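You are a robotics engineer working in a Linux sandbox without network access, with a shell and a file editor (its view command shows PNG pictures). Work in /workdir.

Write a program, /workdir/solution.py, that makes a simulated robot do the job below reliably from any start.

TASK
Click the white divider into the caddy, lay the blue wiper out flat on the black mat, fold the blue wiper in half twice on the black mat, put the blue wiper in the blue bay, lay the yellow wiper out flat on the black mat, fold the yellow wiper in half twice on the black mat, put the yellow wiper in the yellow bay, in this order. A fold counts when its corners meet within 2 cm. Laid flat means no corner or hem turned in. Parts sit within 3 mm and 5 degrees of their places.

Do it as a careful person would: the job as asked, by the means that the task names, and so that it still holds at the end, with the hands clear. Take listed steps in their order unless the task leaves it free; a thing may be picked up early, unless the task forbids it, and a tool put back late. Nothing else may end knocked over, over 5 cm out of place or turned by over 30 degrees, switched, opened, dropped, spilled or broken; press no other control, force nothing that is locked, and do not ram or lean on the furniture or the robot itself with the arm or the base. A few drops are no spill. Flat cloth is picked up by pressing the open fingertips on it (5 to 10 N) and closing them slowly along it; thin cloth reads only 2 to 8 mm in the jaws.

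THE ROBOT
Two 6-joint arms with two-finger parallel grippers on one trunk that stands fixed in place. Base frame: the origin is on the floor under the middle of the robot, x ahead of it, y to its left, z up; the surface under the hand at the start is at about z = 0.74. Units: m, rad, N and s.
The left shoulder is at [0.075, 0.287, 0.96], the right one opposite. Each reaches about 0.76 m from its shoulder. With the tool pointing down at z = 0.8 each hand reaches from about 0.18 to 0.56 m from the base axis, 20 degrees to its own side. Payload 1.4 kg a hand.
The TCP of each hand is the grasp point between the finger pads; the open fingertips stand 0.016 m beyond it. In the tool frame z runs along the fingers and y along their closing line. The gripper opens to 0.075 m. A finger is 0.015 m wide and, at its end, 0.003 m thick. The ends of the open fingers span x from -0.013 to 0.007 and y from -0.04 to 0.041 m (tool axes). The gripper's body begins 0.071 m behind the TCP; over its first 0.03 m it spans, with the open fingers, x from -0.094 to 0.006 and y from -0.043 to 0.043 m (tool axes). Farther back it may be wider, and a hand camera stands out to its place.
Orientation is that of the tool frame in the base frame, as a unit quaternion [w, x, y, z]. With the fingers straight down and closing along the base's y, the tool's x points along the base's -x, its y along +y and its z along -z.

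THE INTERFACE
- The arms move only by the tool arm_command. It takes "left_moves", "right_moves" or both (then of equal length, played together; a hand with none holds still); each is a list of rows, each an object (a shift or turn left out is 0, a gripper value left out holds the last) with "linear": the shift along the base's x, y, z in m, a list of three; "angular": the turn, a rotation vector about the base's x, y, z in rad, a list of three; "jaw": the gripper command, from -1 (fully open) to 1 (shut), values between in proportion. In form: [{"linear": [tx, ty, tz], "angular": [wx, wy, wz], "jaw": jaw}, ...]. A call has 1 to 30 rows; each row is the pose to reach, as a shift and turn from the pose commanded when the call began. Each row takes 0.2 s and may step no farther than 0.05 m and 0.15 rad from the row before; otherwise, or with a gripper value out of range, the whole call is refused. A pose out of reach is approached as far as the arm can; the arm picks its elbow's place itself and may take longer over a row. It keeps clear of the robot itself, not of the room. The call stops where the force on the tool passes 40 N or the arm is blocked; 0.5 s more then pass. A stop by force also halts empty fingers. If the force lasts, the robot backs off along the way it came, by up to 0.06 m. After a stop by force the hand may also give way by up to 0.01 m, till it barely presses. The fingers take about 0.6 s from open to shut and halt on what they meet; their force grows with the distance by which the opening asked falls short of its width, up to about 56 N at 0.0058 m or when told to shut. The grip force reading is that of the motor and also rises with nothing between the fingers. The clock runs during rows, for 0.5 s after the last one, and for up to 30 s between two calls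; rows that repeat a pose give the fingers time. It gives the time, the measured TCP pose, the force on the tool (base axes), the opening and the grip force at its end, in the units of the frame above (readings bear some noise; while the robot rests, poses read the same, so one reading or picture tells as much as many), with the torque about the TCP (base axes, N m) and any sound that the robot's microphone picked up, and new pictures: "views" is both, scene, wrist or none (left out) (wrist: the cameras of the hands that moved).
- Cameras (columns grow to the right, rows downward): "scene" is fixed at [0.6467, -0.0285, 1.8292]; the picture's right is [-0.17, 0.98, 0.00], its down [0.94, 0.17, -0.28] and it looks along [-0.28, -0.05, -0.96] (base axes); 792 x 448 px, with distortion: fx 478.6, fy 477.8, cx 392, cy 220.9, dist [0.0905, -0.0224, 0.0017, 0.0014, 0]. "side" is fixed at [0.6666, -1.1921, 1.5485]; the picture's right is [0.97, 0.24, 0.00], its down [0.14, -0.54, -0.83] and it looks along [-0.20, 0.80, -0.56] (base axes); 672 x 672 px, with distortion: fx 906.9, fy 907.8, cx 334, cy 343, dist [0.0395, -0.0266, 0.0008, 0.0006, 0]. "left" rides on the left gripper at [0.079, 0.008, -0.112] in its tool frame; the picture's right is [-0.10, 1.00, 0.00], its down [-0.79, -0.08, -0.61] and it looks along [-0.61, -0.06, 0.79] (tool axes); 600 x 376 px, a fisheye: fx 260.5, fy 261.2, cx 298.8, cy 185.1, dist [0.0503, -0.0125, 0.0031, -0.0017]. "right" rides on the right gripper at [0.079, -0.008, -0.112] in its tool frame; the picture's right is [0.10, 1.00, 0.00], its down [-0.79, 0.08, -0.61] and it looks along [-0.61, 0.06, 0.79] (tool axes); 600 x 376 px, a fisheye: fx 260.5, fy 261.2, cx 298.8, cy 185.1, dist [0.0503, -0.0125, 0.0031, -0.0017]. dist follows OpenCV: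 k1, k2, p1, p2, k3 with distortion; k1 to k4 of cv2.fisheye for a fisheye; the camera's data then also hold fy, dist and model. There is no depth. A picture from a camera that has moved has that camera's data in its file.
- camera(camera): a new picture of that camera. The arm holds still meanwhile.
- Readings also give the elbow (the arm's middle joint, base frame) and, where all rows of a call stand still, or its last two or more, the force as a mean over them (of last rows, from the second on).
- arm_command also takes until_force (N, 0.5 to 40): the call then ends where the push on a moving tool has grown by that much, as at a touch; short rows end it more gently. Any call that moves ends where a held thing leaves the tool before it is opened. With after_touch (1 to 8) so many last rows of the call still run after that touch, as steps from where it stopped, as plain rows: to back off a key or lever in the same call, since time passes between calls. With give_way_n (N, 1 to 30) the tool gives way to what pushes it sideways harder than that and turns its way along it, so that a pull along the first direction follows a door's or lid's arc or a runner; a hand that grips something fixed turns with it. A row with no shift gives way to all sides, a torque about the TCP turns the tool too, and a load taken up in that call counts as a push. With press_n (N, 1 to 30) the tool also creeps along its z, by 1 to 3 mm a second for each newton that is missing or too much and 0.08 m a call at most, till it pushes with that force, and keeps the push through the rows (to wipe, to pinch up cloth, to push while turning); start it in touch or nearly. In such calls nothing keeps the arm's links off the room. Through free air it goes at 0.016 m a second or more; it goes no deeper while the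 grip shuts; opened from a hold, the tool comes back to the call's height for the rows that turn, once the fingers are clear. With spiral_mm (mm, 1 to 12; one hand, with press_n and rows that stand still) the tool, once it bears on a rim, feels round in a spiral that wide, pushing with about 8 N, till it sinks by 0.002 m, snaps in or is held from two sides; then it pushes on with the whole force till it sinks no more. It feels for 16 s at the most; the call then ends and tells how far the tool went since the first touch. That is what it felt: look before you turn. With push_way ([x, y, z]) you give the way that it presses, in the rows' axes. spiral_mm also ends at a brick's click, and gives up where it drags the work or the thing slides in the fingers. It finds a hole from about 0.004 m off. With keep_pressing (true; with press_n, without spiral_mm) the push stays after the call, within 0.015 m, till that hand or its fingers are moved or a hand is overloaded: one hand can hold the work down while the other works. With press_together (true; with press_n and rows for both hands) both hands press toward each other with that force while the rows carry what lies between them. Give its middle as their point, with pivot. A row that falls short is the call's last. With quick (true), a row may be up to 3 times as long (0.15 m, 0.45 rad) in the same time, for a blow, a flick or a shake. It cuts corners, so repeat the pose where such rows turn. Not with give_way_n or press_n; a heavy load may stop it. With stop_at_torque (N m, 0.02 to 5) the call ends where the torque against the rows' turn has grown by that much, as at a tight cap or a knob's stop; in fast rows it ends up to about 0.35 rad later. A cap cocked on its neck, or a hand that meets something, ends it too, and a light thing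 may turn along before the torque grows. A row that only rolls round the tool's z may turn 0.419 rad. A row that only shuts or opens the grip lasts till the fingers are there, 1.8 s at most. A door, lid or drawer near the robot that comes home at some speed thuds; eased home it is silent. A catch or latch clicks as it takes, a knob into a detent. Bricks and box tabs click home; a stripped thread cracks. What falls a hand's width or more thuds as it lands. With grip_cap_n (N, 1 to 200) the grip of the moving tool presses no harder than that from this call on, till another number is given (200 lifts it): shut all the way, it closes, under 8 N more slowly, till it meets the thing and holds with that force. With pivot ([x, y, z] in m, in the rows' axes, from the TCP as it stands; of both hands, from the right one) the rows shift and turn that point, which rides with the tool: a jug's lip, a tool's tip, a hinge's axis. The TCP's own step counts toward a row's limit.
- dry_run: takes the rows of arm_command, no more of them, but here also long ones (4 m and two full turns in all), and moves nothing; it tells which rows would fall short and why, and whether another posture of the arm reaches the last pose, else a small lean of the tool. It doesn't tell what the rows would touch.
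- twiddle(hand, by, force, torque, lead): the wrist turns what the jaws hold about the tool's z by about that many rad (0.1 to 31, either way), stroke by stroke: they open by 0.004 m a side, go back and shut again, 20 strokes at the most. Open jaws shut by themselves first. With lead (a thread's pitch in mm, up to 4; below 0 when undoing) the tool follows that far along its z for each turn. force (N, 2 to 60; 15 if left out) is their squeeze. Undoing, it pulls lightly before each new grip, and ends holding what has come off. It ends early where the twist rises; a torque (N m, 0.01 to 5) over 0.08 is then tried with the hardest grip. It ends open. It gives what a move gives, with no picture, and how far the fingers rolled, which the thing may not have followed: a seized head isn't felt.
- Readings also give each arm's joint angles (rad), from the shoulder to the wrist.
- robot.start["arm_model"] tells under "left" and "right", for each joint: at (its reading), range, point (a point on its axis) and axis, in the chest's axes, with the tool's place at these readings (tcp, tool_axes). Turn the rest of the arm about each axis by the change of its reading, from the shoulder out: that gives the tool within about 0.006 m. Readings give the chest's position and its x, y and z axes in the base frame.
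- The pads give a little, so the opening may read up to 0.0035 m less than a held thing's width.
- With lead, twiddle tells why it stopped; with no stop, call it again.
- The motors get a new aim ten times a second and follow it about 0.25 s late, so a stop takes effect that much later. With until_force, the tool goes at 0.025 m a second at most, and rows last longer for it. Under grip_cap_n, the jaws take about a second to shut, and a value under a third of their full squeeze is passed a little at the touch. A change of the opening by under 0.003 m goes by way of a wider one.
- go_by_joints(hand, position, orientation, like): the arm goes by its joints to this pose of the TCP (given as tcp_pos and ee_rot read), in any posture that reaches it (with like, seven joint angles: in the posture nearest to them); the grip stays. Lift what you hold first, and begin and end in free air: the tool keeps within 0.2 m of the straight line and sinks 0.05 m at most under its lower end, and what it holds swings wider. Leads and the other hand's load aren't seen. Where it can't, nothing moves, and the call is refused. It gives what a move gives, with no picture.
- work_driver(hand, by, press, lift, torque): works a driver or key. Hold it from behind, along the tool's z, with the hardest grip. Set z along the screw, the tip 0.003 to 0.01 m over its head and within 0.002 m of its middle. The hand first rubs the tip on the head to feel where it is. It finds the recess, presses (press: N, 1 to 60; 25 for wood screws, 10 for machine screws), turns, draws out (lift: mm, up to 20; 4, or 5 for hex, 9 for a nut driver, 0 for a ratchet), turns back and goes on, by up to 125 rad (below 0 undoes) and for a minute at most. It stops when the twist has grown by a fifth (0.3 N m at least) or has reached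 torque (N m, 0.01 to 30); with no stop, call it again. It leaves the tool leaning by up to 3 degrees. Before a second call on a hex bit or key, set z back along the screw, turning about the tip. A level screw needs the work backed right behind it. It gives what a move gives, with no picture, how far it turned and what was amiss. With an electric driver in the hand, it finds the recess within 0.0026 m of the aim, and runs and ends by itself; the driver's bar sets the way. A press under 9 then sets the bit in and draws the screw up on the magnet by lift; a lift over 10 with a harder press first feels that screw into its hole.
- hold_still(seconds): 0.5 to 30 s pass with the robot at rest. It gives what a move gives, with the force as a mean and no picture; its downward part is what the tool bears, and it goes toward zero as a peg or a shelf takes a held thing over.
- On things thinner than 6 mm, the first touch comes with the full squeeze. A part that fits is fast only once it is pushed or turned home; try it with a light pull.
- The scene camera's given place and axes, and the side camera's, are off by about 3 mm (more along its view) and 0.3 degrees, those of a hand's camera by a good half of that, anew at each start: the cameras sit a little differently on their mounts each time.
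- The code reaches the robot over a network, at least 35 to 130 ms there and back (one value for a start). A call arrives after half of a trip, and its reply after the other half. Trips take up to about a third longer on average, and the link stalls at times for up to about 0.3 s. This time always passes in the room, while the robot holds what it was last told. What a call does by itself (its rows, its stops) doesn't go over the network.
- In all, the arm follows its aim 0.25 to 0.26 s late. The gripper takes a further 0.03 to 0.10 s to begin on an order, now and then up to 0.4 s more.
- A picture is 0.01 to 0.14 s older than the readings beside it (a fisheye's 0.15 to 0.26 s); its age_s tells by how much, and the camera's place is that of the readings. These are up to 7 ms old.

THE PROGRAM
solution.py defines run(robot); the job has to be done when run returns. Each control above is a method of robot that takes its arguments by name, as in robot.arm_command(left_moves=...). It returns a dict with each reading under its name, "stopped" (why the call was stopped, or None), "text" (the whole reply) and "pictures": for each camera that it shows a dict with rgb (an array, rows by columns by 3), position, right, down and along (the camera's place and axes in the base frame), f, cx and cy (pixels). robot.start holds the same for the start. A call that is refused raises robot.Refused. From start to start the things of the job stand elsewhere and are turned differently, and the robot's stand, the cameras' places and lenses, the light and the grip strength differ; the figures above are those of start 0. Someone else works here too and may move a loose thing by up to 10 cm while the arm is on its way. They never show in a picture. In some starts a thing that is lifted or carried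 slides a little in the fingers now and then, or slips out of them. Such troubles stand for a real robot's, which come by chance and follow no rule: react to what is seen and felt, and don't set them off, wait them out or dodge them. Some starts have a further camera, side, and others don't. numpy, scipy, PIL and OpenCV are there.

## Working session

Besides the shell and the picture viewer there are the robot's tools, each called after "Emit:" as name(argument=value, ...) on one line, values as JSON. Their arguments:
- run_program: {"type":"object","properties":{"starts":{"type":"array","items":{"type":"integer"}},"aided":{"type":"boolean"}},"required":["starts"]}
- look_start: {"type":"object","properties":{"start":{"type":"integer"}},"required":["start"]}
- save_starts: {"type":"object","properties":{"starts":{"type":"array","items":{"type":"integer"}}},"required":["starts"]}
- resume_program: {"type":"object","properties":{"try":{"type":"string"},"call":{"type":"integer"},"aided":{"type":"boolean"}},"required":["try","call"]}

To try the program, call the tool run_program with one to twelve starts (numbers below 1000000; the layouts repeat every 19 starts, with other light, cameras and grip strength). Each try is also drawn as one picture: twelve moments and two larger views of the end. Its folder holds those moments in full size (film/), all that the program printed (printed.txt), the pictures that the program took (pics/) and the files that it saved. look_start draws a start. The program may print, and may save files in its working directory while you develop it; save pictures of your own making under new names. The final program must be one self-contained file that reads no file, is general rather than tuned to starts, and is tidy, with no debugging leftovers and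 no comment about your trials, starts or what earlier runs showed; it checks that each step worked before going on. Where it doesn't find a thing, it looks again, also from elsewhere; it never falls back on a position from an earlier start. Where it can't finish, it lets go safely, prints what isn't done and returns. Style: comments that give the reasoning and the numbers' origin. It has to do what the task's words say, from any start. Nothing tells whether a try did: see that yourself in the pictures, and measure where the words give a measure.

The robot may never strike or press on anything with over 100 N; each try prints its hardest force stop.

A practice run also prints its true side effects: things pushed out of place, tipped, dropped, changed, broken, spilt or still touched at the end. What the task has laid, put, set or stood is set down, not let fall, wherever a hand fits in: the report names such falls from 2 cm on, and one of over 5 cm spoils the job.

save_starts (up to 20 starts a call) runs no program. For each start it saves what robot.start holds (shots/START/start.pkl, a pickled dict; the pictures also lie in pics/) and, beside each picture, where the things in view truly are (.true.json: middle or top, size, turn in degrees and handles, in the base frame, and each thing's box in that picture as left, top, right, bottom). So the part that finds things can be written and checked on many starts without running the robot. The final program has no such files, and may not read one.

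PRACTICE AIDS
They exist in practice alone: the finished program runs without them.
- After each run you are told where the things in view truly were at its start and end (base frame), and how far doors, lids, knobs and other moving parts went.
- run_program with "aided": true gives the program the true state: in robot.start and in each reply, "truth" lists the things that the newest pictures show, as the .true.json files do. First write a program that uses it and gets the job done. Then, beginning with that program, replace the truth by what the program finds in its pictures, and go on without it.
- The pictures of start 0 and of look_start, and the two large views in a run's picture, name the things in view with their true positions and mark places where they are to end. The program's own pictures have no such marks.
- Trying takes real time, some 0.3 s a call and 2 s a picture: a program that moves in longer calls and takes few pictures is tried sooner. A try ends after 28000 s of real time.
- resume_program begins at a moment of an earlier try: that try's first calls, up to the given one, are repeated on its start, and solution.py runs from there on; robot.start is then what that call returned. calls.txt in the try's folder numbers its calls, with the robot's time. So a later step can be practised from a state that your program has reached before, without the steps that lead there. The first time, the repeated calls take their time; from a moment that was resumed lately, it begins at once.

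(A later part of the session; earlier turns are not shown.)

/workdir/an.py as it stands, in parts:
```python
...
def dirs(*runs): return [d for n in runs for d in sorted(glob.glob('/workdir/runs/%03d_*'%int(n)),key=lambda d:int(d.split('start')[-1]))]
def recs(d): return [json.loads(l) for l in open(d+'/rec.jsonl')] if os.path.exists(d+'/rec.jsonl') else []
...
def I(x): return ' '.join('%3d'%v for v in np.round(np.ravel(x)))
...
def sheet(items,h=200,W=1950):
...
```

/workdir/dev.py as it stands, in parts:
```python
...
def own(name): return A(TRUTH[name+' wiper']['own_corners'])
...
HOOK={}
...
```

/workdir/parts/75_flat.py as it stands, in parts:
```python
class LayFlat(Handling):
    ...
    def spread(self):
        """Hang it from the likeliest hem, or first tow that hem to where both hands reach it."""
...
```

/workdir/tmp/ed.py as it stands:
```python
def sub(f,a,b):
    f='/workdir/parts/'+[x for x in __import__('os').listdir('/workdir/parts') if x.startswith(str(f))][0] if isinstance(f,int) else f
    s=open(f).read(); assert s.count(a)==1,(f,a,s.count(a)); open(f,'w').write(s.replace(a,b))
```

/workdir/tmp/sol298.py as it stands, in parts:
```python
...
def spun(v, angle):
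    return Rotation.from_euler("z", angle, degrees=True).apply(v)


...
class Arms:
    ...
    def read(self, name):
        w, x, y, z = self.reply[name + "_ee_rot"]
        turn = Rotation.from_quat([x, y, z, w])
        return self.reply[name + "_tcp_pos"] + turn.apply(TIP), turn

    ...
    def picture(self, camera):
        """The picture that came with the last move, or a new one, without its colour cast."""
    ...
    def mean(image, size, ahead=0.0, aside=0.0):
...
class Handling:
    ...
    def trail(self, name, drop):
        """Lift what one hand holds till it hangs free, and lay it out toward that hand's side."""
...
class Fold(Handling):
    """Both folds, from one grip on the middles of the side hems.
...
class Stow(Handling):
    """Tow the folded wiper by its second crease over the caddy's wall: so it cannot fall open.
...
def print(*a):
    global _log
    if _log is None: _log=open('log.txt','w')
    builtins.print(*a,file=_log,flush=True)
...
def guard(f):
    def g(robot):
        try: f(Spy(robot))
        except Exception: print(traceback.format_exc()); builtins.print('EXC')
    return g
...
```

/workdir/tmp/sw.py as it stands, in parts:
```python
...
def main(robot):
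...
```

```bash
cd /workdir/tmp; grep "TEST shift" ../runs/299_start267/log.txt; cat > e300.py <<'E'
from ed import sub
sub(80,'[0, 20, 155, 180]','[0, 20, 174, 180]')
sub(80,'(150, 160, 170, 180)','(150, 162, 174, 180)')
sub(80,'''        It stays so low that the far corners trail on the mat, and leans the way they trail.
''','''        It stays so low that the far corners trail on the mat, and leans the way they trail. It
        sinks only in the last degrees, since the upper half drags the lower one once it lies on it.
''')
sub(80,'''        # The outline is that of the outer ply, and blurred: the tips lie some 7 mm inside it.
        return left - spun([length + 0.007, 0.011, 0], ahead)''','''        # The outline is that of the outer ply, and blurred: the tips lie some 5 mm inside it.
        return left - spun([length + 0.005, MARGIN - 0.003, 0], ahead)''')
sub(80,'''        print("TEST shift", (shift * 1e3).round())
''','''        print("TEST shift", (shift * 1e3).round())
        # Across, one ply that stands out misleads the aim, so the crease's end counts as much.
        shift[1] = mix(shift[1], 0.01, 0.5)
''')
E
python3 e300.py; cd ..; cat >> tmp/sw.py <<'E'
def full(robot):
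    def t(l):
        def f(s,*a):
            s.arms.picture('scene'); C=own('blue')*1e3; builtins.print(l,(C-C[3]).round().tolist(),round(spread(C/1e3)))
        return f
    W=[]; i=Fold.__init__
    def init(s,w,c): W.append(w); i(s,w,c)
    Fold.__init__=init
    main(robot); HOOK.update({l:t(l) for l in ('under','scooped','wall','in','stow')}); Stow(W[0],'blue').run()
run=guard(full)
E
cp tmp/sw.py solution.py; echo "'298_start267',[]" > tmp/todo.txt; grep -A40 "TEST stage -3" runs/298_start267/log.txt | grep -v REC | cut -c1-170 | head -32
```

```text
TEST shift [-2.  9.  0.]
TEST stage -3 [0.     0.     0.0025]
#77 a>/take/touch/travel/glide t263(+13.0) | l [0.4217, 0.0076, 0.8331] F[-2.34, 0.93, 0.04] gap 74.8 g0
   look l [1.9 0.6 1. ] [-2.6 11.8 -1.9] change [ 0.1  0.  -0.1] [-1.6  1.2 -0.6] sd 1.2
TEST still 0.0 0.01
#78 <lambda>/take/touch/glide t265(+2.1) | l [0.422, 0.0096, 0.7719] F[-0.1, 0.1, 2.1] gap 74.8 g0
#79 <lambda>/take/touch/stay t267(+1.8) | l [0.421, 0.0082, 0.7653] F[-2.3, 1.78, 6.42] gap 74.7 g0
#80 <lambda>/take/stay t272(+5.6) | l [0.4238, 0.0058, 0.765] F[-0.09, 1.61, 8.93] gap 55.2 g2
#81 e/reach_under/travel/glide t277(+5.0) | r [0.4261, -0.1101, 0.8156] F[-0.39, -0.08, 1.17] gap 45.2 g0
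   look r [ 0.4 -7.3  1.6] [-6.   7.2  2.5] change [-0.2 -0.5 -0.3] [ 1.2 -3.2 -2.3] sd 4.3
#82 da>/take/reach_under/glide t280(+2.1) | r [0.424, -0.0606, 0.7754] F[0.2, -0.7, 0.8] gap 45.2 g0
#83 bda>/take/reach_under/stay t281(+1.8) | r [0.4241, -0.0604, 0.7709] F[-2.21, -1.42, 3.54] gap 45.2 g0
#84 da>/take/reach_under/glide t284(+3.1) | r [0.4243, -0.0104, 0.7707] F[-3.4, -9.3, 3.2] gap 44.7 g0
#86 <lambda>/take/stay t286(+1.7) | l [0.4237, 0.0066, 0.7648] F[-2.12, 4.43, 9.27] gap 74.1 g0
#87 <lambda>/take t288(+2.3) | r [0.4241, -0.0161, 0.755] F[-2.13, -2.27, 3.52] gap 3.1 g57
#88 ambda>/take/withdraw/glide t290(+1.8) | l [0.4227, 0.0497, 0.8172] F[2.4, -1.8, -1.4] gap 74.8 g0
#89 da>/take/park/travel/glide t296(+6.0) | l [0.1097, 0.5705, 0.9374] F[-0.77, -1.92, -0.59] gap 74.8 g0
TEST hold [-1.7164 28.1072 10.1792]
#91 <lambda>/tow/carry/glide t303(+6.8) | r [0.4054, -0.2567, 0.822] F[-2.34, 1.06, 0.34] gap 3.1 g57
   look r [-1.3 -7.3  2. ] [-5.9  4.4 -3.8] change [-0.3 -0.3 -0. ] [-0.9  0.  -1.3] sd 0.3
TEST caddy 74
#93 <lambda>/tow/carry/glide t307(+4.4) | r [0.4013, -0.4089, 0.782] F[-2.31, 2.38, 1.51] gap 3.2 g57
#94 <lambda>/tow/stay t314(+6.5) | r [0.4016, -0.4118, 0.7794] F[0.62, -0.17, 0.01] gap 16.5 g0
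#95 lambda>/tow/withdraw/glide t316(+1.8) | r [0.4069, -0.4377, 0.843] F[-1.3, 0.3, 0.3] gap 16.5 g0
#96 overview/park/travel/glide t320(+4.0) | r [0.1273, -0.5559, 0.9378] F[0.22, -2.03, -0.02] gap 16.5 g0
TEST frame 1.48
Done: put the blue wiper in its bay
TEST quad 0.348 [181.  60. 193. 125.] [67. 15. 16. 16.] 100 19 -19 [303. 359. 110. 239.]
TEST tow left 10 38 [ 0.485 -0.165] -64
#98 w/scoop/touch/travel/glide t330(+10.5) | l [0.6787, 0.1972, 0.8239] F[2.42, -0.41, 0.15] gap 39.6 g0
   look l [0.9 0.9 1.2] [-3.3  5.7 -2. ] change [ 0.   0.  -0.1] [ 0.1 -2.6 -1. ] sd 9.1
TEST still 0.0 0.0
#99 read/tow/scoop/touch/glide t332(+2.0) | l [0.6785, 0.1989, 0.7632] F[-2.7, 0.4, 3.0] gap 39.5 g0
```

Emit:
resume_program(try="298_start267", call=66, aided=true)

```text
start 267: the program ran to its end; ended at 316 s after 33 calls; force stops 0; side effects: none; picture: runs/302_start267/film.png
truly, at the start (base frame, m): white divider middle [0.438, -0.227, 0.771], turned 1.0 degrees; blue wiper middle [0.395, 0.321, 0.76], its own corners [[0.341, 0.409, 0.741], [0.361, 0.308, 0.741], [0.394, 0.225, 0.741], [0.461, 0.392, 0.743]], 31% lying open; black mat top [0.52, 0.01, 0.743], turned -90.0 degrees; blue bay top [0.406, -0.36, 0.744], turned -90.0 degrees; yellow wiper middle [0.654, 0.312, 0.756], its own corners [[0.636, 0.361, 0.741], [0.703, 0.306, 0.741], [0.707, 0.198, 0.75], [0.52, 0.35, 0.741]], 36% lying open; yellow bay top [0.594, -0.36, 0.744], turned -90.0 degrees; wiper caddy middle [0.5, -0.36, 0.758], turned -90.0 degrees
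truly, at the end (base frame, m): white divider middle [0.5, -0.36, 0.775], turned -90.0 degrees; blue wiper middle [0.406, -0.365, 0.747], its own corners [[0.467, -0.292, 0.753], [0.464, -0.29, 0.752], [0.467, -0.292, 0.746], [0.468, -0.296, 0.745]], 27% lying open; black mat top [0.52, 0.01, 0.743], turned -90.0 degrees; blue bay top [0.406, -0.36, 0.744], turned -90.0 degrees; yellow wiper middle [0.654, 0.312, 0.756], its own corners [[0.636, 0.361, 0.741], [0.703, 0.306, 0.741], [0.707, 0.198, 0.75], [0.52, 0.351, 0.741]], 36% lying open; yellow bay top [0.594, -0.36, 0.744], turned -90.0 degrees
[] 
fold1 [4. 3. 2.] [2. 6. 1.] bottom moved [0.  0.5] top-bottom [-1.5  2.5] [[1.0, 5.0, 7.0], [-2.0, 4.0, 5.0], [2.0, 4.0, 1.0]] spread 9
stow [[1.0, 5.0, 7.0], [-2.0, 4.0, 5.0], [2.0, 4.0, 1.0], [0.0, 0.0, 0.0]] 9
under [[2.0, 4.0, 7.0], [-2.0, 5.0, 5.0], [3.0, 4.0, 1.0], [0.0, 0.0, 0.0]] 8
scooped [[2.0, 3.0, 7.0], [-2.0, 4.0, 6.0], [3.0, 4.0, 1.0], [0.0, 0.0, 0.0]] 8
wall [[3.0, 4.0, 6.0], [-2.0, 5.0, 6.0], [3.0, 4.0, 1.0], [0.0, 0.0, 0.0]] 8
in [[-1.0, 5.0, 8.0], [-4.0, 6.0, 6.0], [-1.0, 4.0, 1.0], [0.0, 0.0, 0.0]] 9
stow [[-1.0, 4.0, 8.0], [-4.0, 6.0, 7.0], [-1.0, 4.0, 1.0], [0.0, 0.0, 0.0]] 10
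```

```bash
cd /workdir; grep "swing/carry" runs/299_start267/log.txt runs/298_start267/log.txt | cut -c1-170; grep -A26 "TEST stage" runs/302_start267/log.txt | cut -c1-170; grep -h -A1 "reach_under/stay" runs/29[68]*/log.txt | grep "glide" | cut -c30-140; python3 an.py show 298 266b,267b,274b,273b,275b 'under|scoop_r|wall' 250
```

```text
runs/299_start267/log.txt:#4 main/swing/carry/glide t235(+6.9) | r [0.4343, 0.0332, 0.7906] F[-2.1, -3.3, 0.1] gap 2.2 g54
runs/299_start267/log.txt:#5 main/swing/carry/glide t236(+1.0) | r [0.4343, 0.0333, 0.7906] F[-1.32, -2.56, 0.34] gap 2.2 g54
runs/299_start267/log.txt:#6 main/swing/carry/glide t240(+3.7) | r [0.3619, 0.0877, 0.7623] F[0.07, 0.69, -0.4] gap 2.2 g54
runs/298_start267/log.txt:#70 d_neatly/swing/carry/glide t235(+6.9) | r [0.4399, 0.0356, 0.7933] F[1.4, 1.5, -0.4] gap 2.2 g54
runs/298_start267/log.txt:#71 d_neatly/swing/carry/glide t236(+1.0) | r [0.4399, 0.0356, 0.7933] F[0.98, 1.75, -0.55] gap 2.2 g53
runs/298_start267/log.txt:#72 d_neatly/swing/carry/glide t240(+3.6) | r [0.3674, 0.085, 0.764] F[1.66, 3.2, -1.21] gap 2.2 g54
runs/298_start267/log.txt:#136 d_neatly/swing/carry/glide t455(+6.9) | r [0.4397, 0.0348, 0.795] F[1.3, 1.7, -0.4] gap 2.2 g47
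runs/298_start267/log.txt:#137 d_neatly/swing/carry/glide t456(+1.0) | r [0.4397, 0.0348, 0.795] F[1.25, 1.76, -0.76] gap 2.2 g46
runs/298_start267/log.txt:#138 d_neatly/swing/carry/glide t460(+3.7) | r [0.3641, 0.0818, 0.7634] F[0.7, 1.44, -0.92] gap 2.2 g47
TEST stage -4 [0.     0.     0.0025]
#12 ll/take/touch/travel/glide t260(+9.9) | l [0.4213, 0.0076, 0.8324] F[-1.51, 0.64, 0.0] gap 74.9 g0
   look l [1.9 0.6 1. ] [-2.8 12.1 -2.1] change [ 0.2  0.3 -0.2] [-3.7  0.1 -0.8] sd 1.2
TEST still 0.0 0.08
#13 full/take/touch/glide t262(+2.1) | l [0.4231, 0.0096, 0.7733] F[0.8, 0.0, 1.6] gap 74.9 g0
#14 full/take/touch/stay t264(+1.8) | l [0.4224, 0.0082, 0.7648] F[-2.42, 1.82, 6.83] gap 74.9 g0
#15 full/take/stay t270(+6.4) | l [0.4246, 0.0058, 0.7651] F[-0.91, 2.61, 9.21] gap 55.5 g1
#16 e/reach_under/travel/glide t275(+5.2) | r [0.427, -0.1104, 0.8154] F[-1.32, -0.07, 0.98] gap 44.4 g0
   look r [ 0.3 -7.3  1.6] [-5.9  6.9  2.5] change [-0.2 -1.1 -0.4] [ 0.7 -4.8 -3.1] sd 4.8
#17 ull/take/reach_under/glide t277(+2.1) | r [0.4253, -0.0593, 0.7752] F[-1.6, 0.2, 1.2] gap 44.4 g0
#18 full/take/reach_under/stay t279(+1.8) | r [0.4256, -0.0588, 0.7707] F[-2.67, -1.95, 3.93] gap 44.4 g0
#19 ull/take/reach_under/glide t282(+3.0) | r [0.4252, -0.0094, 0.7707] F[-3.1, -10.1, 4.0] gap 44.8 g0
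#21 full/take/stay t284(+1.8) | l [0.4255, 0.0072, 0.765] F[-0.73, 3.86, 8.49] gap 74.4 g0
#22 full/take t286(+2.1) | r [0.4241, -0.0155, 0.7523] F[-0.78, -0.29, 2.17] gap 5.3 g8
#23 full/take/withdraw/glide t288(+1.9) | l [0.4227, 0.0496, 0.8158] F[2.5, -1.4, -0.8] gap 74.7 g0
#24 ull/take/park/travel/glide t294(+6.0) | l [0.1107, 0.5704, 0.9381] F[-1.2, -2.62, -0.45] gap 74.7 g0
TEST hold [-2.7477 26.5884  7.722 ]
#26 full/tow/carry/glide t301(+6.8) | r [0.4044, -0.2564, 0.8233] F[-2.29, 1.31, 0.3] gap 5.3 g7
   look r [-1.3 -7.4  2.1] [-5.8  4.3 -3.9] change [-0.2 -0.4  0.1] [-2.1  0.5 -0.2] sd 0.3
TEST caddy 75
#28 full/tow/carry/glide t305(+4.4) | r [0.4007, -0.4111, 0.782] F[-2.29, 1.65, 0.51] gap 5.2 g7
#30 full/tow/stay t306(+1.3) | r [0.4007, -0.4121, 0.7813] F[-1.19, 0.67, 0.3] gap 16.5 g0
#31 full/tow/withdraw/glide t308(+1.9) | r [0.4058, -0.4383, 0.8445] F[-1.8, 0.9, -1.0] gap 16.2 g0
#32 overview/park/travel/glide t312(+4.0) | r [0.1222, -0.5572, 0.9415] F[0.23, -1.32, -0.1] gap 16.2 g0
TEST frame 1.49
e t274(+2.9) | r [0.4102, -0.043, 0.7781] F[-1.1, -13.7, 8.2] gap 44.5 g0
de t591(+3.0) | r [0.4106, -0.0048, 0.781] F[-2.5, -13.9, 7.6] gap 44.7 g0
de t331(+2.8) | r [0.4181, 0.0436, 0.7751] F[-3.3, -8.8, 3.6] gap 45.1 g0
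de t707(+3.6) | r [0.4151, 0.0438, 0.7745] F[-1.8, -8.9, 3.2] gap 45.0 g0
e t285(+3.1) | r [0.429, -0.0136, 0.7747] F[-1.4, -8.3, 2.8] gap 44.7 g0
de t495(+3.5) | r [0.4263, -0.0053, 0.7744] F[-3.2, -7.2, 4.1] gap 44.9 g0
de t457(+3.5) | r [0.4178, -0.0168, 0.7795] F[-1.7, -5.9, 2.8] gap 45.0 g0
de t681(+3.0) | r [0.4233, -0.0155, 0.7796] F[-3.2, -10.6, 4.6] gap 44.7 g0
de t434(+3.0) | r [0.3953, -0.0744, 0.7716] F[-3.9, -4.7, 2.1] gap 45.1 g0
de t641(+2.7) | r [0.4157, -0.0816, 0.7733] F[2.5, -9.1, 2.3] gap 44.6 g0
e t285(+3.0) | r [0.4099, -0.0557, 0.7704] F[-2.8, -12.4, 5.9] gap 44.8 g0
de t608(+3.0) | r [0.4181, -0.0361, 0.7707] F[-2.4, -11.5, 4.7] gap 44.6 g0
de t360(+3.0) | r [0.4008, -0.0788, 0.7758] F[-1.5, -6.1, 6.3] gap 45.5 g0
de t667(+2.9) | r [0.4146, -0.0816, 0.7733] F[0.1, -11.6, 6.4] gap 44.7 g0
e t288(+2.8) | r [0.4186, -0.0107, 0.7747] F[-1.0, -12.4, 4.4] gap 44.0 g0
de t551(+3.0) | r [0.4197, -0.0043, 0.775] F[-2.1, -11.4, 3.8] gap 44.5 g0
e t291(+2.7) | r [0.4078, 0.0471, 0.7757] F[-3.1, -10.4, 2.9] gap 44.9 g0
de t551(+2.7) | r [0.4081, 0.0436, 0.7757] F[-2.9, -13.5, 5.4] gap 44.8 g0
e t304(+3.0) | r [0.4194, -0.0036, 0.7748] F[-4.0, -12.9, 4.3] gap 44.5 g0
de t644(+2.8) | r [0.4254, -0.0029, 0.7747] F[-3.5, -13.0, 5.9] gap 44.3 g0
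e t304(+2.8) | r [0.4114, -0.0231, 0.7692] F[0.9, -9.5, 3.8] gap 45.0 g0
de t651(+2.9) | r [0.4172, -0.0026, 0.7693] F[-4.7, -11.4, 6.8] gap 44.9 g0
de t402(+2.8) | r [0.4163, 0.0047, 0.7715] F[-3.7, -9.8, 3.9] gap 44.5 g0
de t463(+3.0) | r [0.414, -0.0304, 0.7716] F[-1.6, -12.6, 7.2] gap 44.7 g0
de t770(+3.0) | r [0.4135, -0.0298, 0.7717] F[-1.7, -7.0, 4.4] gap 45.0 g0
e t284(+3.1) | r [0.4243, -0.0104, 0.7707] F[-3.4, -9.3, 3.2] gap 44.7 g0
de t502(+3.5) | r [0.4233, -0.0094, 0.7703] F[-2.0, -6.1, 2.3] gap 44.7 g0
de t357(+3.0) | r [0.4279, -0.0839, 0.7745] F[-0.4, -6.2, 0.3] gap 44.9 g0
de t716(+3.0) | r [0.4352, -0.0408, 0.7735] F[-2.3, -9.8, 2.5] gap 44.9 g0
de t353(+3.6) | r [0.3982, -0.0805, 0.7732] F[-2.7, -8.5, 6.5] gap 44.5 g0
de t611(+4.2) | r [0.4118, -0.0769, 0.7711] F[-2.1, -4.5, 3.1] gap 44.8 g0
e t302(+2.8) | r [0.4045, -0.0902, 0.7694] F[-0.1, -11.8, 5.8] gap 44.4 g0
de t553(+3.0) | r [0.4098, -0.0784, 0.7701] F[0.2, -12.4, 5.5] gap 44.6 g0
de t602(+2.9) | r [0.4188, -0.0462, 0.7773] F[1.0, -17.5, 7.6] gap 44.6 g0
de t548(+2.8) | r [0.424, 0.0531, 0.7746] F[-4.2, -10.4, 3.4] gap 44.4 g0
de t765(+3.0) | r [0.4222, 0.0508, 0.7747] F[-2.8, -12.6, 5.5] gap 44.8 g0
de t358(+3.4) | r [0.4159, -0.0114, 0.7746] F[2.1, -5.2, 2.1] gap 45.0 g0
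de t601(+2.8) | r [0.4139, -0.006, 0.774] F[-1.7, -9.2, 5.1] gap 45.0 g0
de t357(+3.0) | r [0.4178, -0.0025, 0.7795] F[0.3, -8.2, 4.5] gap 45.1 g0
de t594(+2.8) | r [0.4159, -0.0049, 0.78] F[-1.5, -6.1, 2.0] gap 44.9 g0
de t339(+2.9) | r [0.4122, -0.0238, 0.7659] F[-0.9, -6.6, 3.0] gap 45.1 g0
de t590(+2.8) | r [0.4125, -0.0059, 0.7655] F[-2.2, -5.6, 2.9] gap 45.2 g0
10:48:07
```

View /workdir/tmp/a.png

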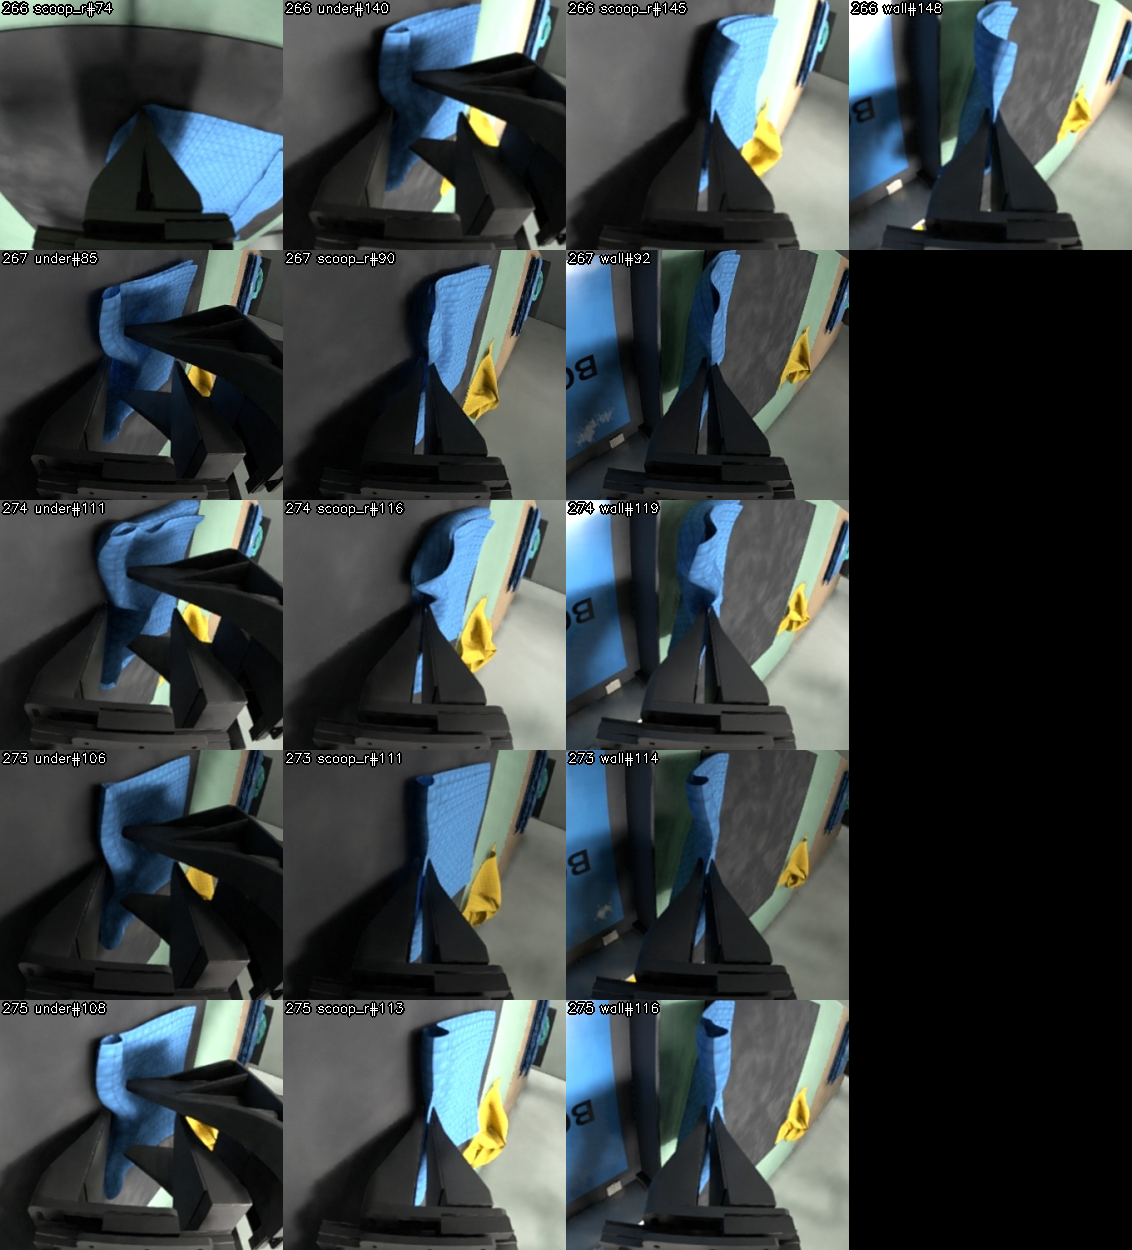

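```bash
cd /workdir; cat tmp/irons.py; python3 tmp/irons.py 296,298 all
```

```text
import sys; sys.path.insert(0,'/workdir')
import an,dev,json,glob,cv2,numpy as np,re,pickle
A=np.array
def cam(f):
    c={k:A(v) if isinstance(v,list) else v for k,v in json.load(open(f[:-3]+'json')).items()}; return c
it=[]
for d in an.dirs(sys.argv[1]):
    s=d.split('start')[-1]
    if sys.argv[2]!='all' and s not in sys.argv[2].split(','): continue
    fs=sorted(glob.glob(d+'/pics/*_scene.png')); G=[cv2.imread(f)[::3,::3,1].astype(float) for f in fs]
    R={r['i']:r for r in an.recs(d)}; last=None
    for l in open(d+'/log.txt'):
        if l.startswith('REC'): last=R[int(l.split()[1])]
        if l.startswith('TEST iron'):
            i=int(l.split()[2]); g=pickle.load(open(glob.glob(d+'/k%03d_*'%last['i'])[0],'rb'))[0]['rgb'][::3,::3,1].astype(float)
            n=int(fs[np.argmax([np.corrcoef(g.ravel(),x.ravel())[0,1] for x in G])].split('/')[-1][:3]); h='left' if i in (2,3) else 'right'
            f=[f for f in sorted(glob.glob(d+'/pics/*_%s.png'%h)) if int(f.split('/')[-1][:3])>n][:1]
            if f:
                c=cam(f[0]); Q=A(last['Q']); x,y=dev.project(c,Q[i]+0.06*(Q.mean(0)-Q[i])); im=cv2.getRectSubPix(cv2.imread(f[0]),(130,110),(float(x),float(y))); it.append((cv2.resize(np.clip(im*1.25,0,255).astype(np.uint8),None,fx=2,fy=2,interpolation=cv2.INTER_CUBIC),'%s I%d t%s #%d'%(s,i,' '.join(l.split()[3:]),last['call'])))
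an.sheet(it,200)Traceback (most recent call last):
  File "/workdir/tmp/irons.py", line 7, in <module>
    for d in an.dirs(sys.argv[1]):
             ~~~~~~~^^^^^^^^^^^^^
  File "/workdir/an.py", line 4, in dirs
    def dirs(*runs): return [d for n in runs for d in sorted(glob.glob('/workdir/runs/%03d_*'%int(n)),key=lambda d:int(d.split('start')[-1]))]
                                                                                              ~~~^^^
ValueError: invalid literal for int() with base 10: '296,298'
```

View /workdir/tmp/a.png

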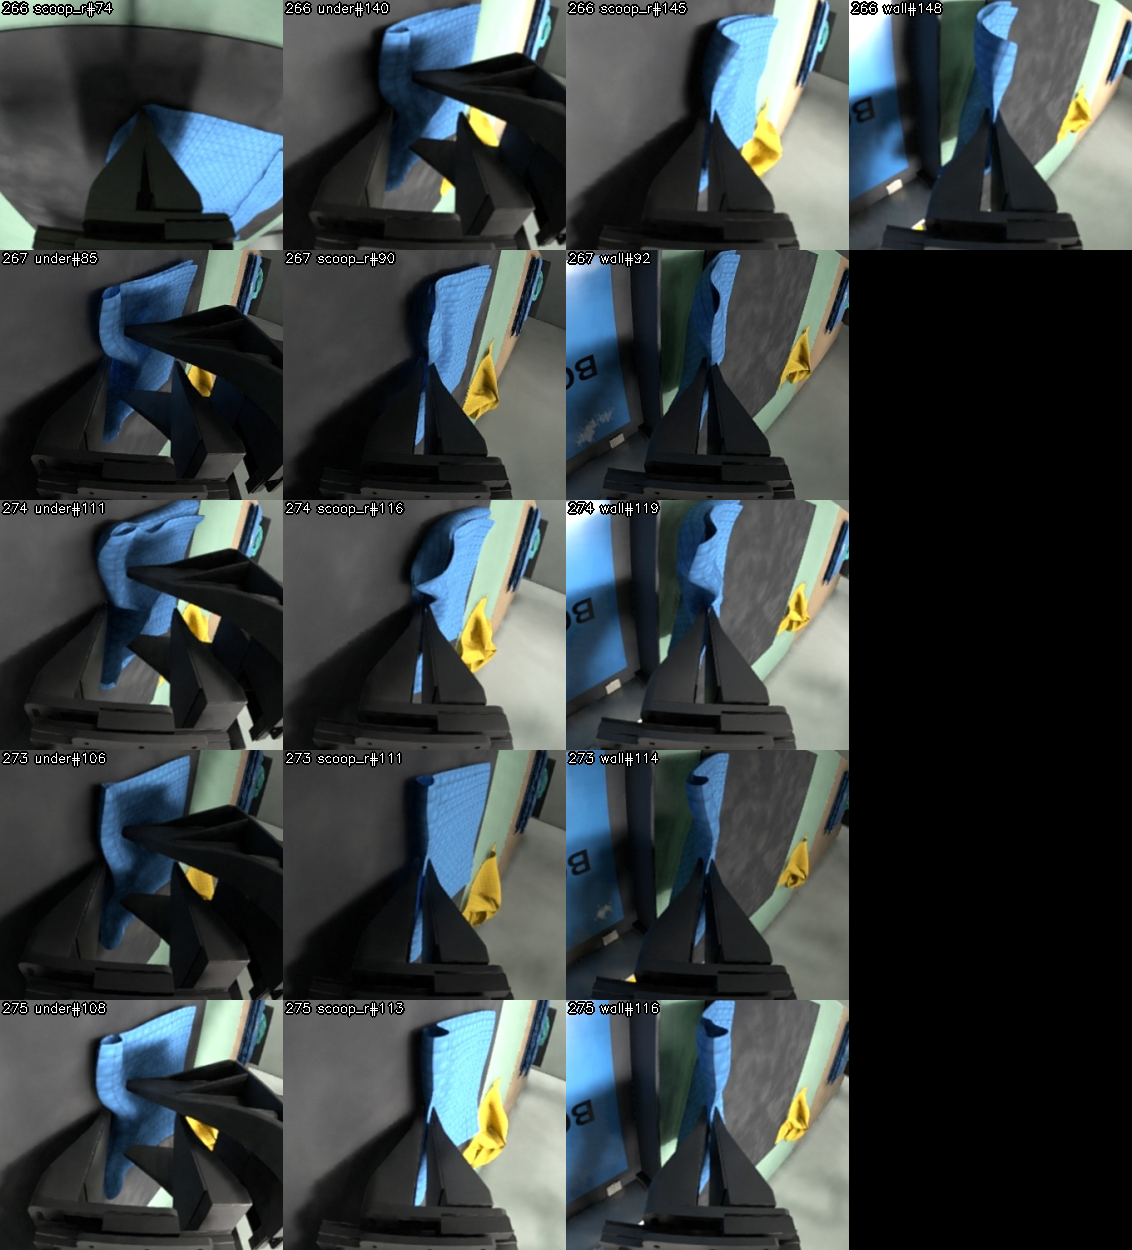

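```bash
cd /workdir; python3 - <<'E'
import an,cv2,re,numpy as np
it=[]
for d in an.dirs(296,298):
    R=an.recs(d); I=re.findall(r'TEST iron (\d) (\d+)',open(d+'/log.txt').read())
    for k,r in enumerate(R):
        if r['l']=='iron2':
            b=[x for x in R[:k] if x['l']=='see'][-1]; a=[x for x in R[k:] if x['l']=='see'][0]; i=int(np.argmax(b['tucks']))
            it.append((np.hstack([cv2.imread(d+'/'+x['im']) for x in R[k-1:k+1]]),'%s%s c%d %.0f>%.0f moved %s'%(d[-3:],r['col'][0],i,b['tucks'][i]*1e3,a['tucks'][i]*1e3,an.I((np.mean(a['Q'],0)-np.mean(b['Q'],0))[:2]*1e3))))
an.sheet(it,175)
E
grep -A16 "TEST iron" runs/298_start274/log.txt | cut -c1-210
```

```text
TEST iron 3 13
#72 th/iron/touch/travel/glide t247(+5.9) | l [0.2841, 0.0856, 0.8329] F[-1.25, 0.9, -0.31] gap 4.1 g0 | r [0.4971, -0.127, 0.8258] F[0.28, 0.19, 0.71] gap 4.9 g0
   look l [ 0.5  1.3 -1. ] [-4.2  0.2 -5.2] change [ 0.  -0.  -0.1] [-0.1 -0.4 -0.1] sd 2.0
TEST still 0.01 0.0
   look r [-1.5  0.1  2.3] [-4.5 -2.9  1.9] change [0.1 0.  0.1] [ 0.6  0.2 -0.4] sd 2.0
TEST still 0.0 0.0
#73 ly/smooth/iron/touch/glide t249(+2.1) | l [0.2846, 0.0842, 0.7757] F[-0.7, 0.7, 0.8] gap 4.1 g0 | r [0.4962, -0.1279, 0.7667] F[-2.2, -0.3, 1.0] gap 4.9 g0
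#74 tly/smooth/iron/touch/stay t251(+1.8) | r [0.4965, -0.128, 0.7612] F[-0.85, -0.1, 4.22] gap 4.9 g0
#75 tly/smooth/iron/drag/glide t252(+1.4) | r [0.5104, -0.1417, 0.7615] F[-2.9, 0.5, 3.9] gap 4.8 g0
#76 d_neatly/smooth/iron/glide t254(+1.6) | l [0.2608, 0.1069, 0.7745] F[2.1, -2.0, -0.8] gap 4.1 g0
REC 9 iron1
#78 tly/smooth/iron/drag/glide t256(+2.3) | l [0.2955, 0.0736, 0.7688] F[0.2, 0.9, 0.6] gap 4.1 g0 | r [0.5392, -0.1694, 0.7614] F[-5.0, -0.5, 3.8] gap 4.8 g0
#79 ld_neatly/smooth/iron/stay t258(+2.3) | l [0.2958, 0.0737, 0.7614] F[-1.51, 1.49, 6.15] gap 4.1 g0
REC 10 iron2
#81 tly/smooth/iron/rise/glide t260(+1.3) | r [0.5424, -0.1719, 0.8263] F[4.4, 1.1, -1.5] gap 4.9 g0
#82 tly/smooth/iron/drag/glide t261(+1.4) | l [0.2921, 0.077, 0.7621] F[3.0, -2.5, 5.8] gap 4.1 g0
#83 tly/smooth/iron/rise/glide t262(+1.2) | l [0.2777, 0.093, 0.828] F[0.3, 0.7, -2.5] gap 4.1 g0
```

View /workdir/tmp/a.png

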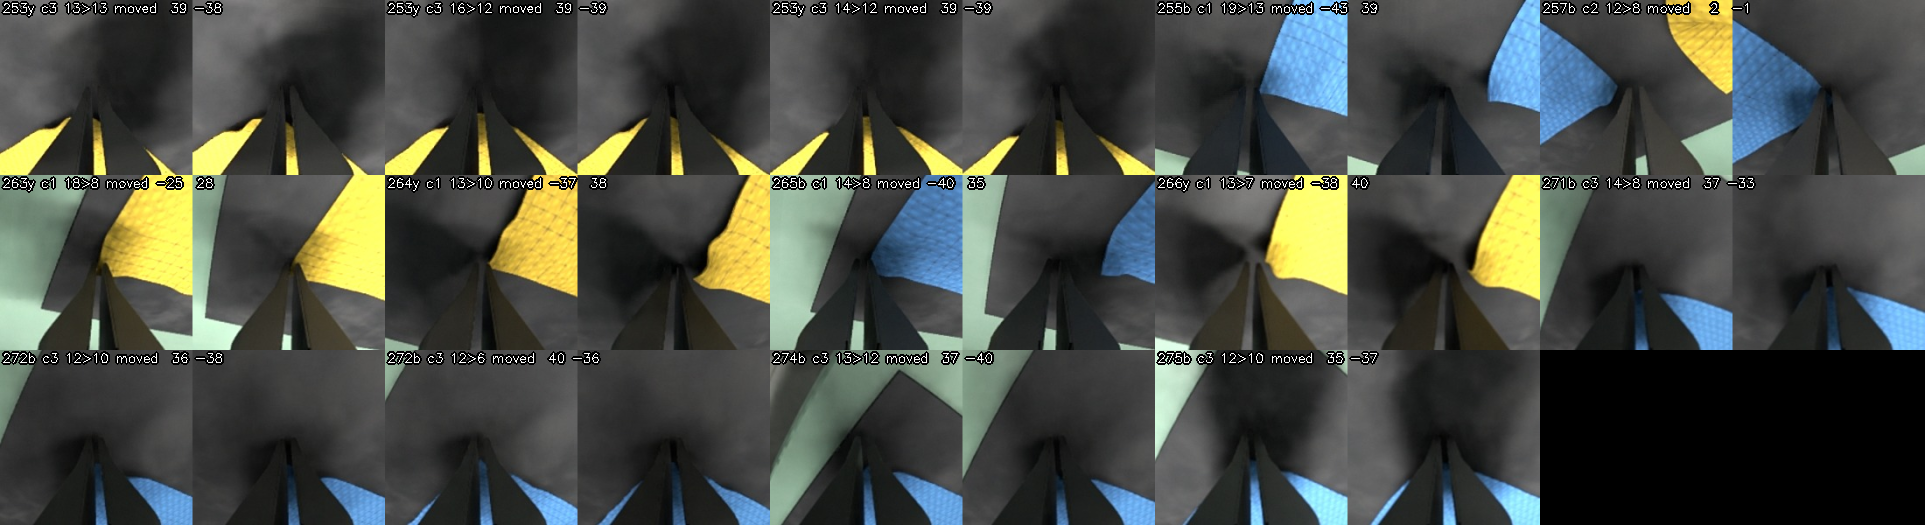

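```bash
cd /workdir; grep -n "def iron" -A75 parts/75_flat*.py; cat tmp/ed.py; ls parts; wc -l parts/*
```

```text
138:    def iron(self, quad, i):
139-        """Flatten a corner that stands up or is hooked under. Pressed from above, it would fold in.
140-
141-        So one hand comes at it from inside, at half its height, which tips a standing one outward.
142-        The other draws the cloth away from it, while the first goes along and sinks onto it: the
143-        mat holds a hooked tip back and unrolls it. Then it is pressed, and the cloth drawn back.
144-        """
145-        ironing, drawing = HANDS if i in (2, 3) else HANDS[::-1]
146-        arms, inward = self.arms, -toward(quad.outs[i])
147-        spot = quad.unbent[i] + quad.tucks[i] * inward  # here the pads just cover the bend
148-        left_over = np.clip((self.place - quad.middle) @ inward - 0.01, -0.02, 0.03)
149-        # The first 25 mm of the drawing hand only take up the give of the arm and of the weave.
150-        lines = {ironing: spot + np.outer((0.025, 0.04, left_over), inward),
151-                 drawing: quad.corners[i - 2] + np.outer((-0.07, -0.045, -0.01), inward)}
152-        ways = {name: self.along(name, line) for name, line in lines.items()}
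153-        print("TEST iron", i, round(quad.tucks[i] * 1e3))
154-        self.touch({name: way[0] for name, way in ways.items()}, 0.005, 5, hovering=ironing)
155-        self.drag({drawing: ways[drawing][:2]})
156-        tip, turn = arms.commanded[ironing]
157-        arms.glide({ironing: (tip - 0.033 * inward, turn)}, speed=0.04)
158-        DEBUG("iron1", self, ironing)
159-        self.drag({ironing: ways[ironing][:2], drawing: ways[drawing][1:]}, speed=0.04)
160-        arms.stay([ironing], [None] * 8, press_n=8)
161-        DEBUG("iron2", self, ironing)
162-        arms.rise([drawing], HOVER)
163-        self.drag({ironing: ways[ironing][1:]})
164-        arms.rise([ironing], HOVER)
165-
166-    def square(self, quad, shear):
167-        """The weave shears easily and stays so: stretch the shorter diagonal."""
168-        pair = self.DIAGONALS[int(shear > 0)]
169-        fixed = pair[pair[1] in self.gripped]
170-        # Some of it springs back, and an arm that draws inward falls short of its aim.
171-        extra = abs(shear) + (0.017 if fixed in self.HEMS[0] else 0.007)
172-        self.stroke(quad, pair, mix(quad.corners[fixed], quad.corners, 1 + extra / 2 / WIPER_SIDE))
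173-
174-    def stroke(self, quad, pair, goals):
175-        """Slide two corners to their goals; a curled one is pressed well behind its curl."""
176-        paths, marks = {}, {}
177-        for name, i in zip(HANDS, pair):
178-            curled = i in self.gripped or quad.bluntness[i] > 0.024 or quad.tucks[i] > self.TUCK
179-            spot = quad.corners[i] - (0.045 if curled else 0.024) * toward(quad.outs[i])
180-            shift = at(goals[i] - quad.corners[i], 0)
181-            # Rubbing on the mat, the soft arm stays behind by up to a centimetre.
182-            shift += unit(shift) * min(0.003 + norm(shift), 0.01)
183-            paths[name] = self.along(name, [spot, spot + shift])
184-            marks[name] = quad.corners[i], quad.outs[i]
185-        print("TEST smooth", pair, ((goals - quad.corners)[pair, :2] * 1e3).round().tolist())
186-        self.slide(paths, marks=marks)
187-
188-    def corner_grips(self, name, corner, tilts=(10, 20, 30)):
189-        """The scoops with which a hand can take a corner: over either edge, or over its tip.
190-
191-        Rolled by 2 degrees, the sweeping finger stands a ply lower than the other. After a miss
192-        it stands lower still, and the bite is longer, so that the cloth buckles more readily.
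193-        """
194-        misses = sum(norm(pin - corner.tip) < 0.06 for pin in self.missed)
195-        if misses >= 3:
196-            return
197-        for skew, aside in ((-45, -MARGIN), (0, 0), (45, MARGIN)):
198-            out, bite = corner.inward + 180 + skew, BITE + 0.008 * (misses + (skew == 0))
199-            pin = self.surface(corner.tip - toward(out) * bite + toward(out + 90) * aside)
200-            sweep = pin + toward(out) * (bite + 0.02)
201-            if (self.bench.ground(sweep) < self.bench.ground(pin)
202-                    or self.other and norm(self.other.points - sweep, axis=1).min() < 0.01):
203-                continue  # the sweeping finger would catch on the mat's edge or the other wiper
204-            for yaw, least in itertools.product((wrap(out + 90), wrap(out - 90)), tilts):
205-                tilt = self.hand[name].least_tilt(pin + toward(out) * 0.033, yaw, least)
206-                if tilt is not None:
207-                    yield Scoop(pin, out, yaw, tilt, bite, 2 + 2 * misses)
208-
209-    def hem_grips(self, first, second):
210-        """For each hand (scoop, yaw once spread, distance along the hem), or None."""
211-        ends = sorted([(first, first.inward - 45), (second, second.inward + 45)],
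212-                      key=lambda end: -end[0].tip[1])
213-        if ends[0][0].tip[1] - ends[1][0].tip[1] < 0.1:
def sub(f,a,b):
    f='/workdir/parts/'+[x for x in __import__('os').listdir('/workdir/parts') if x.startswith(str(f))][0] if isinstance(f,int) else f
    s=open(f).read(); assert s.count(a)==1,(f,a,s.count(a)); open(f,'w').write(s.replace(a,b))
00_head.py
10_geometry.py
20_landmarks.py
30_arms.py
40_bench.py
50_divider.py
60_outline.py
70_handling.py
75_flat.py
80_fold.py
85_stow.py
     7 parts/00_head.py
   132 parts/10_geometry.py
   100 parts/20_landmarks.py
   348 parts/30_arms.py
   192 parts/40_bench.py
   208 parts/50_divider.py
   155 parts/60_outline.py
   220 parts/70_handling.py
   302 parts/75_flat.py
   115 parts/80_fold.py
   203 parts/85_stow.py
  1982 total
```

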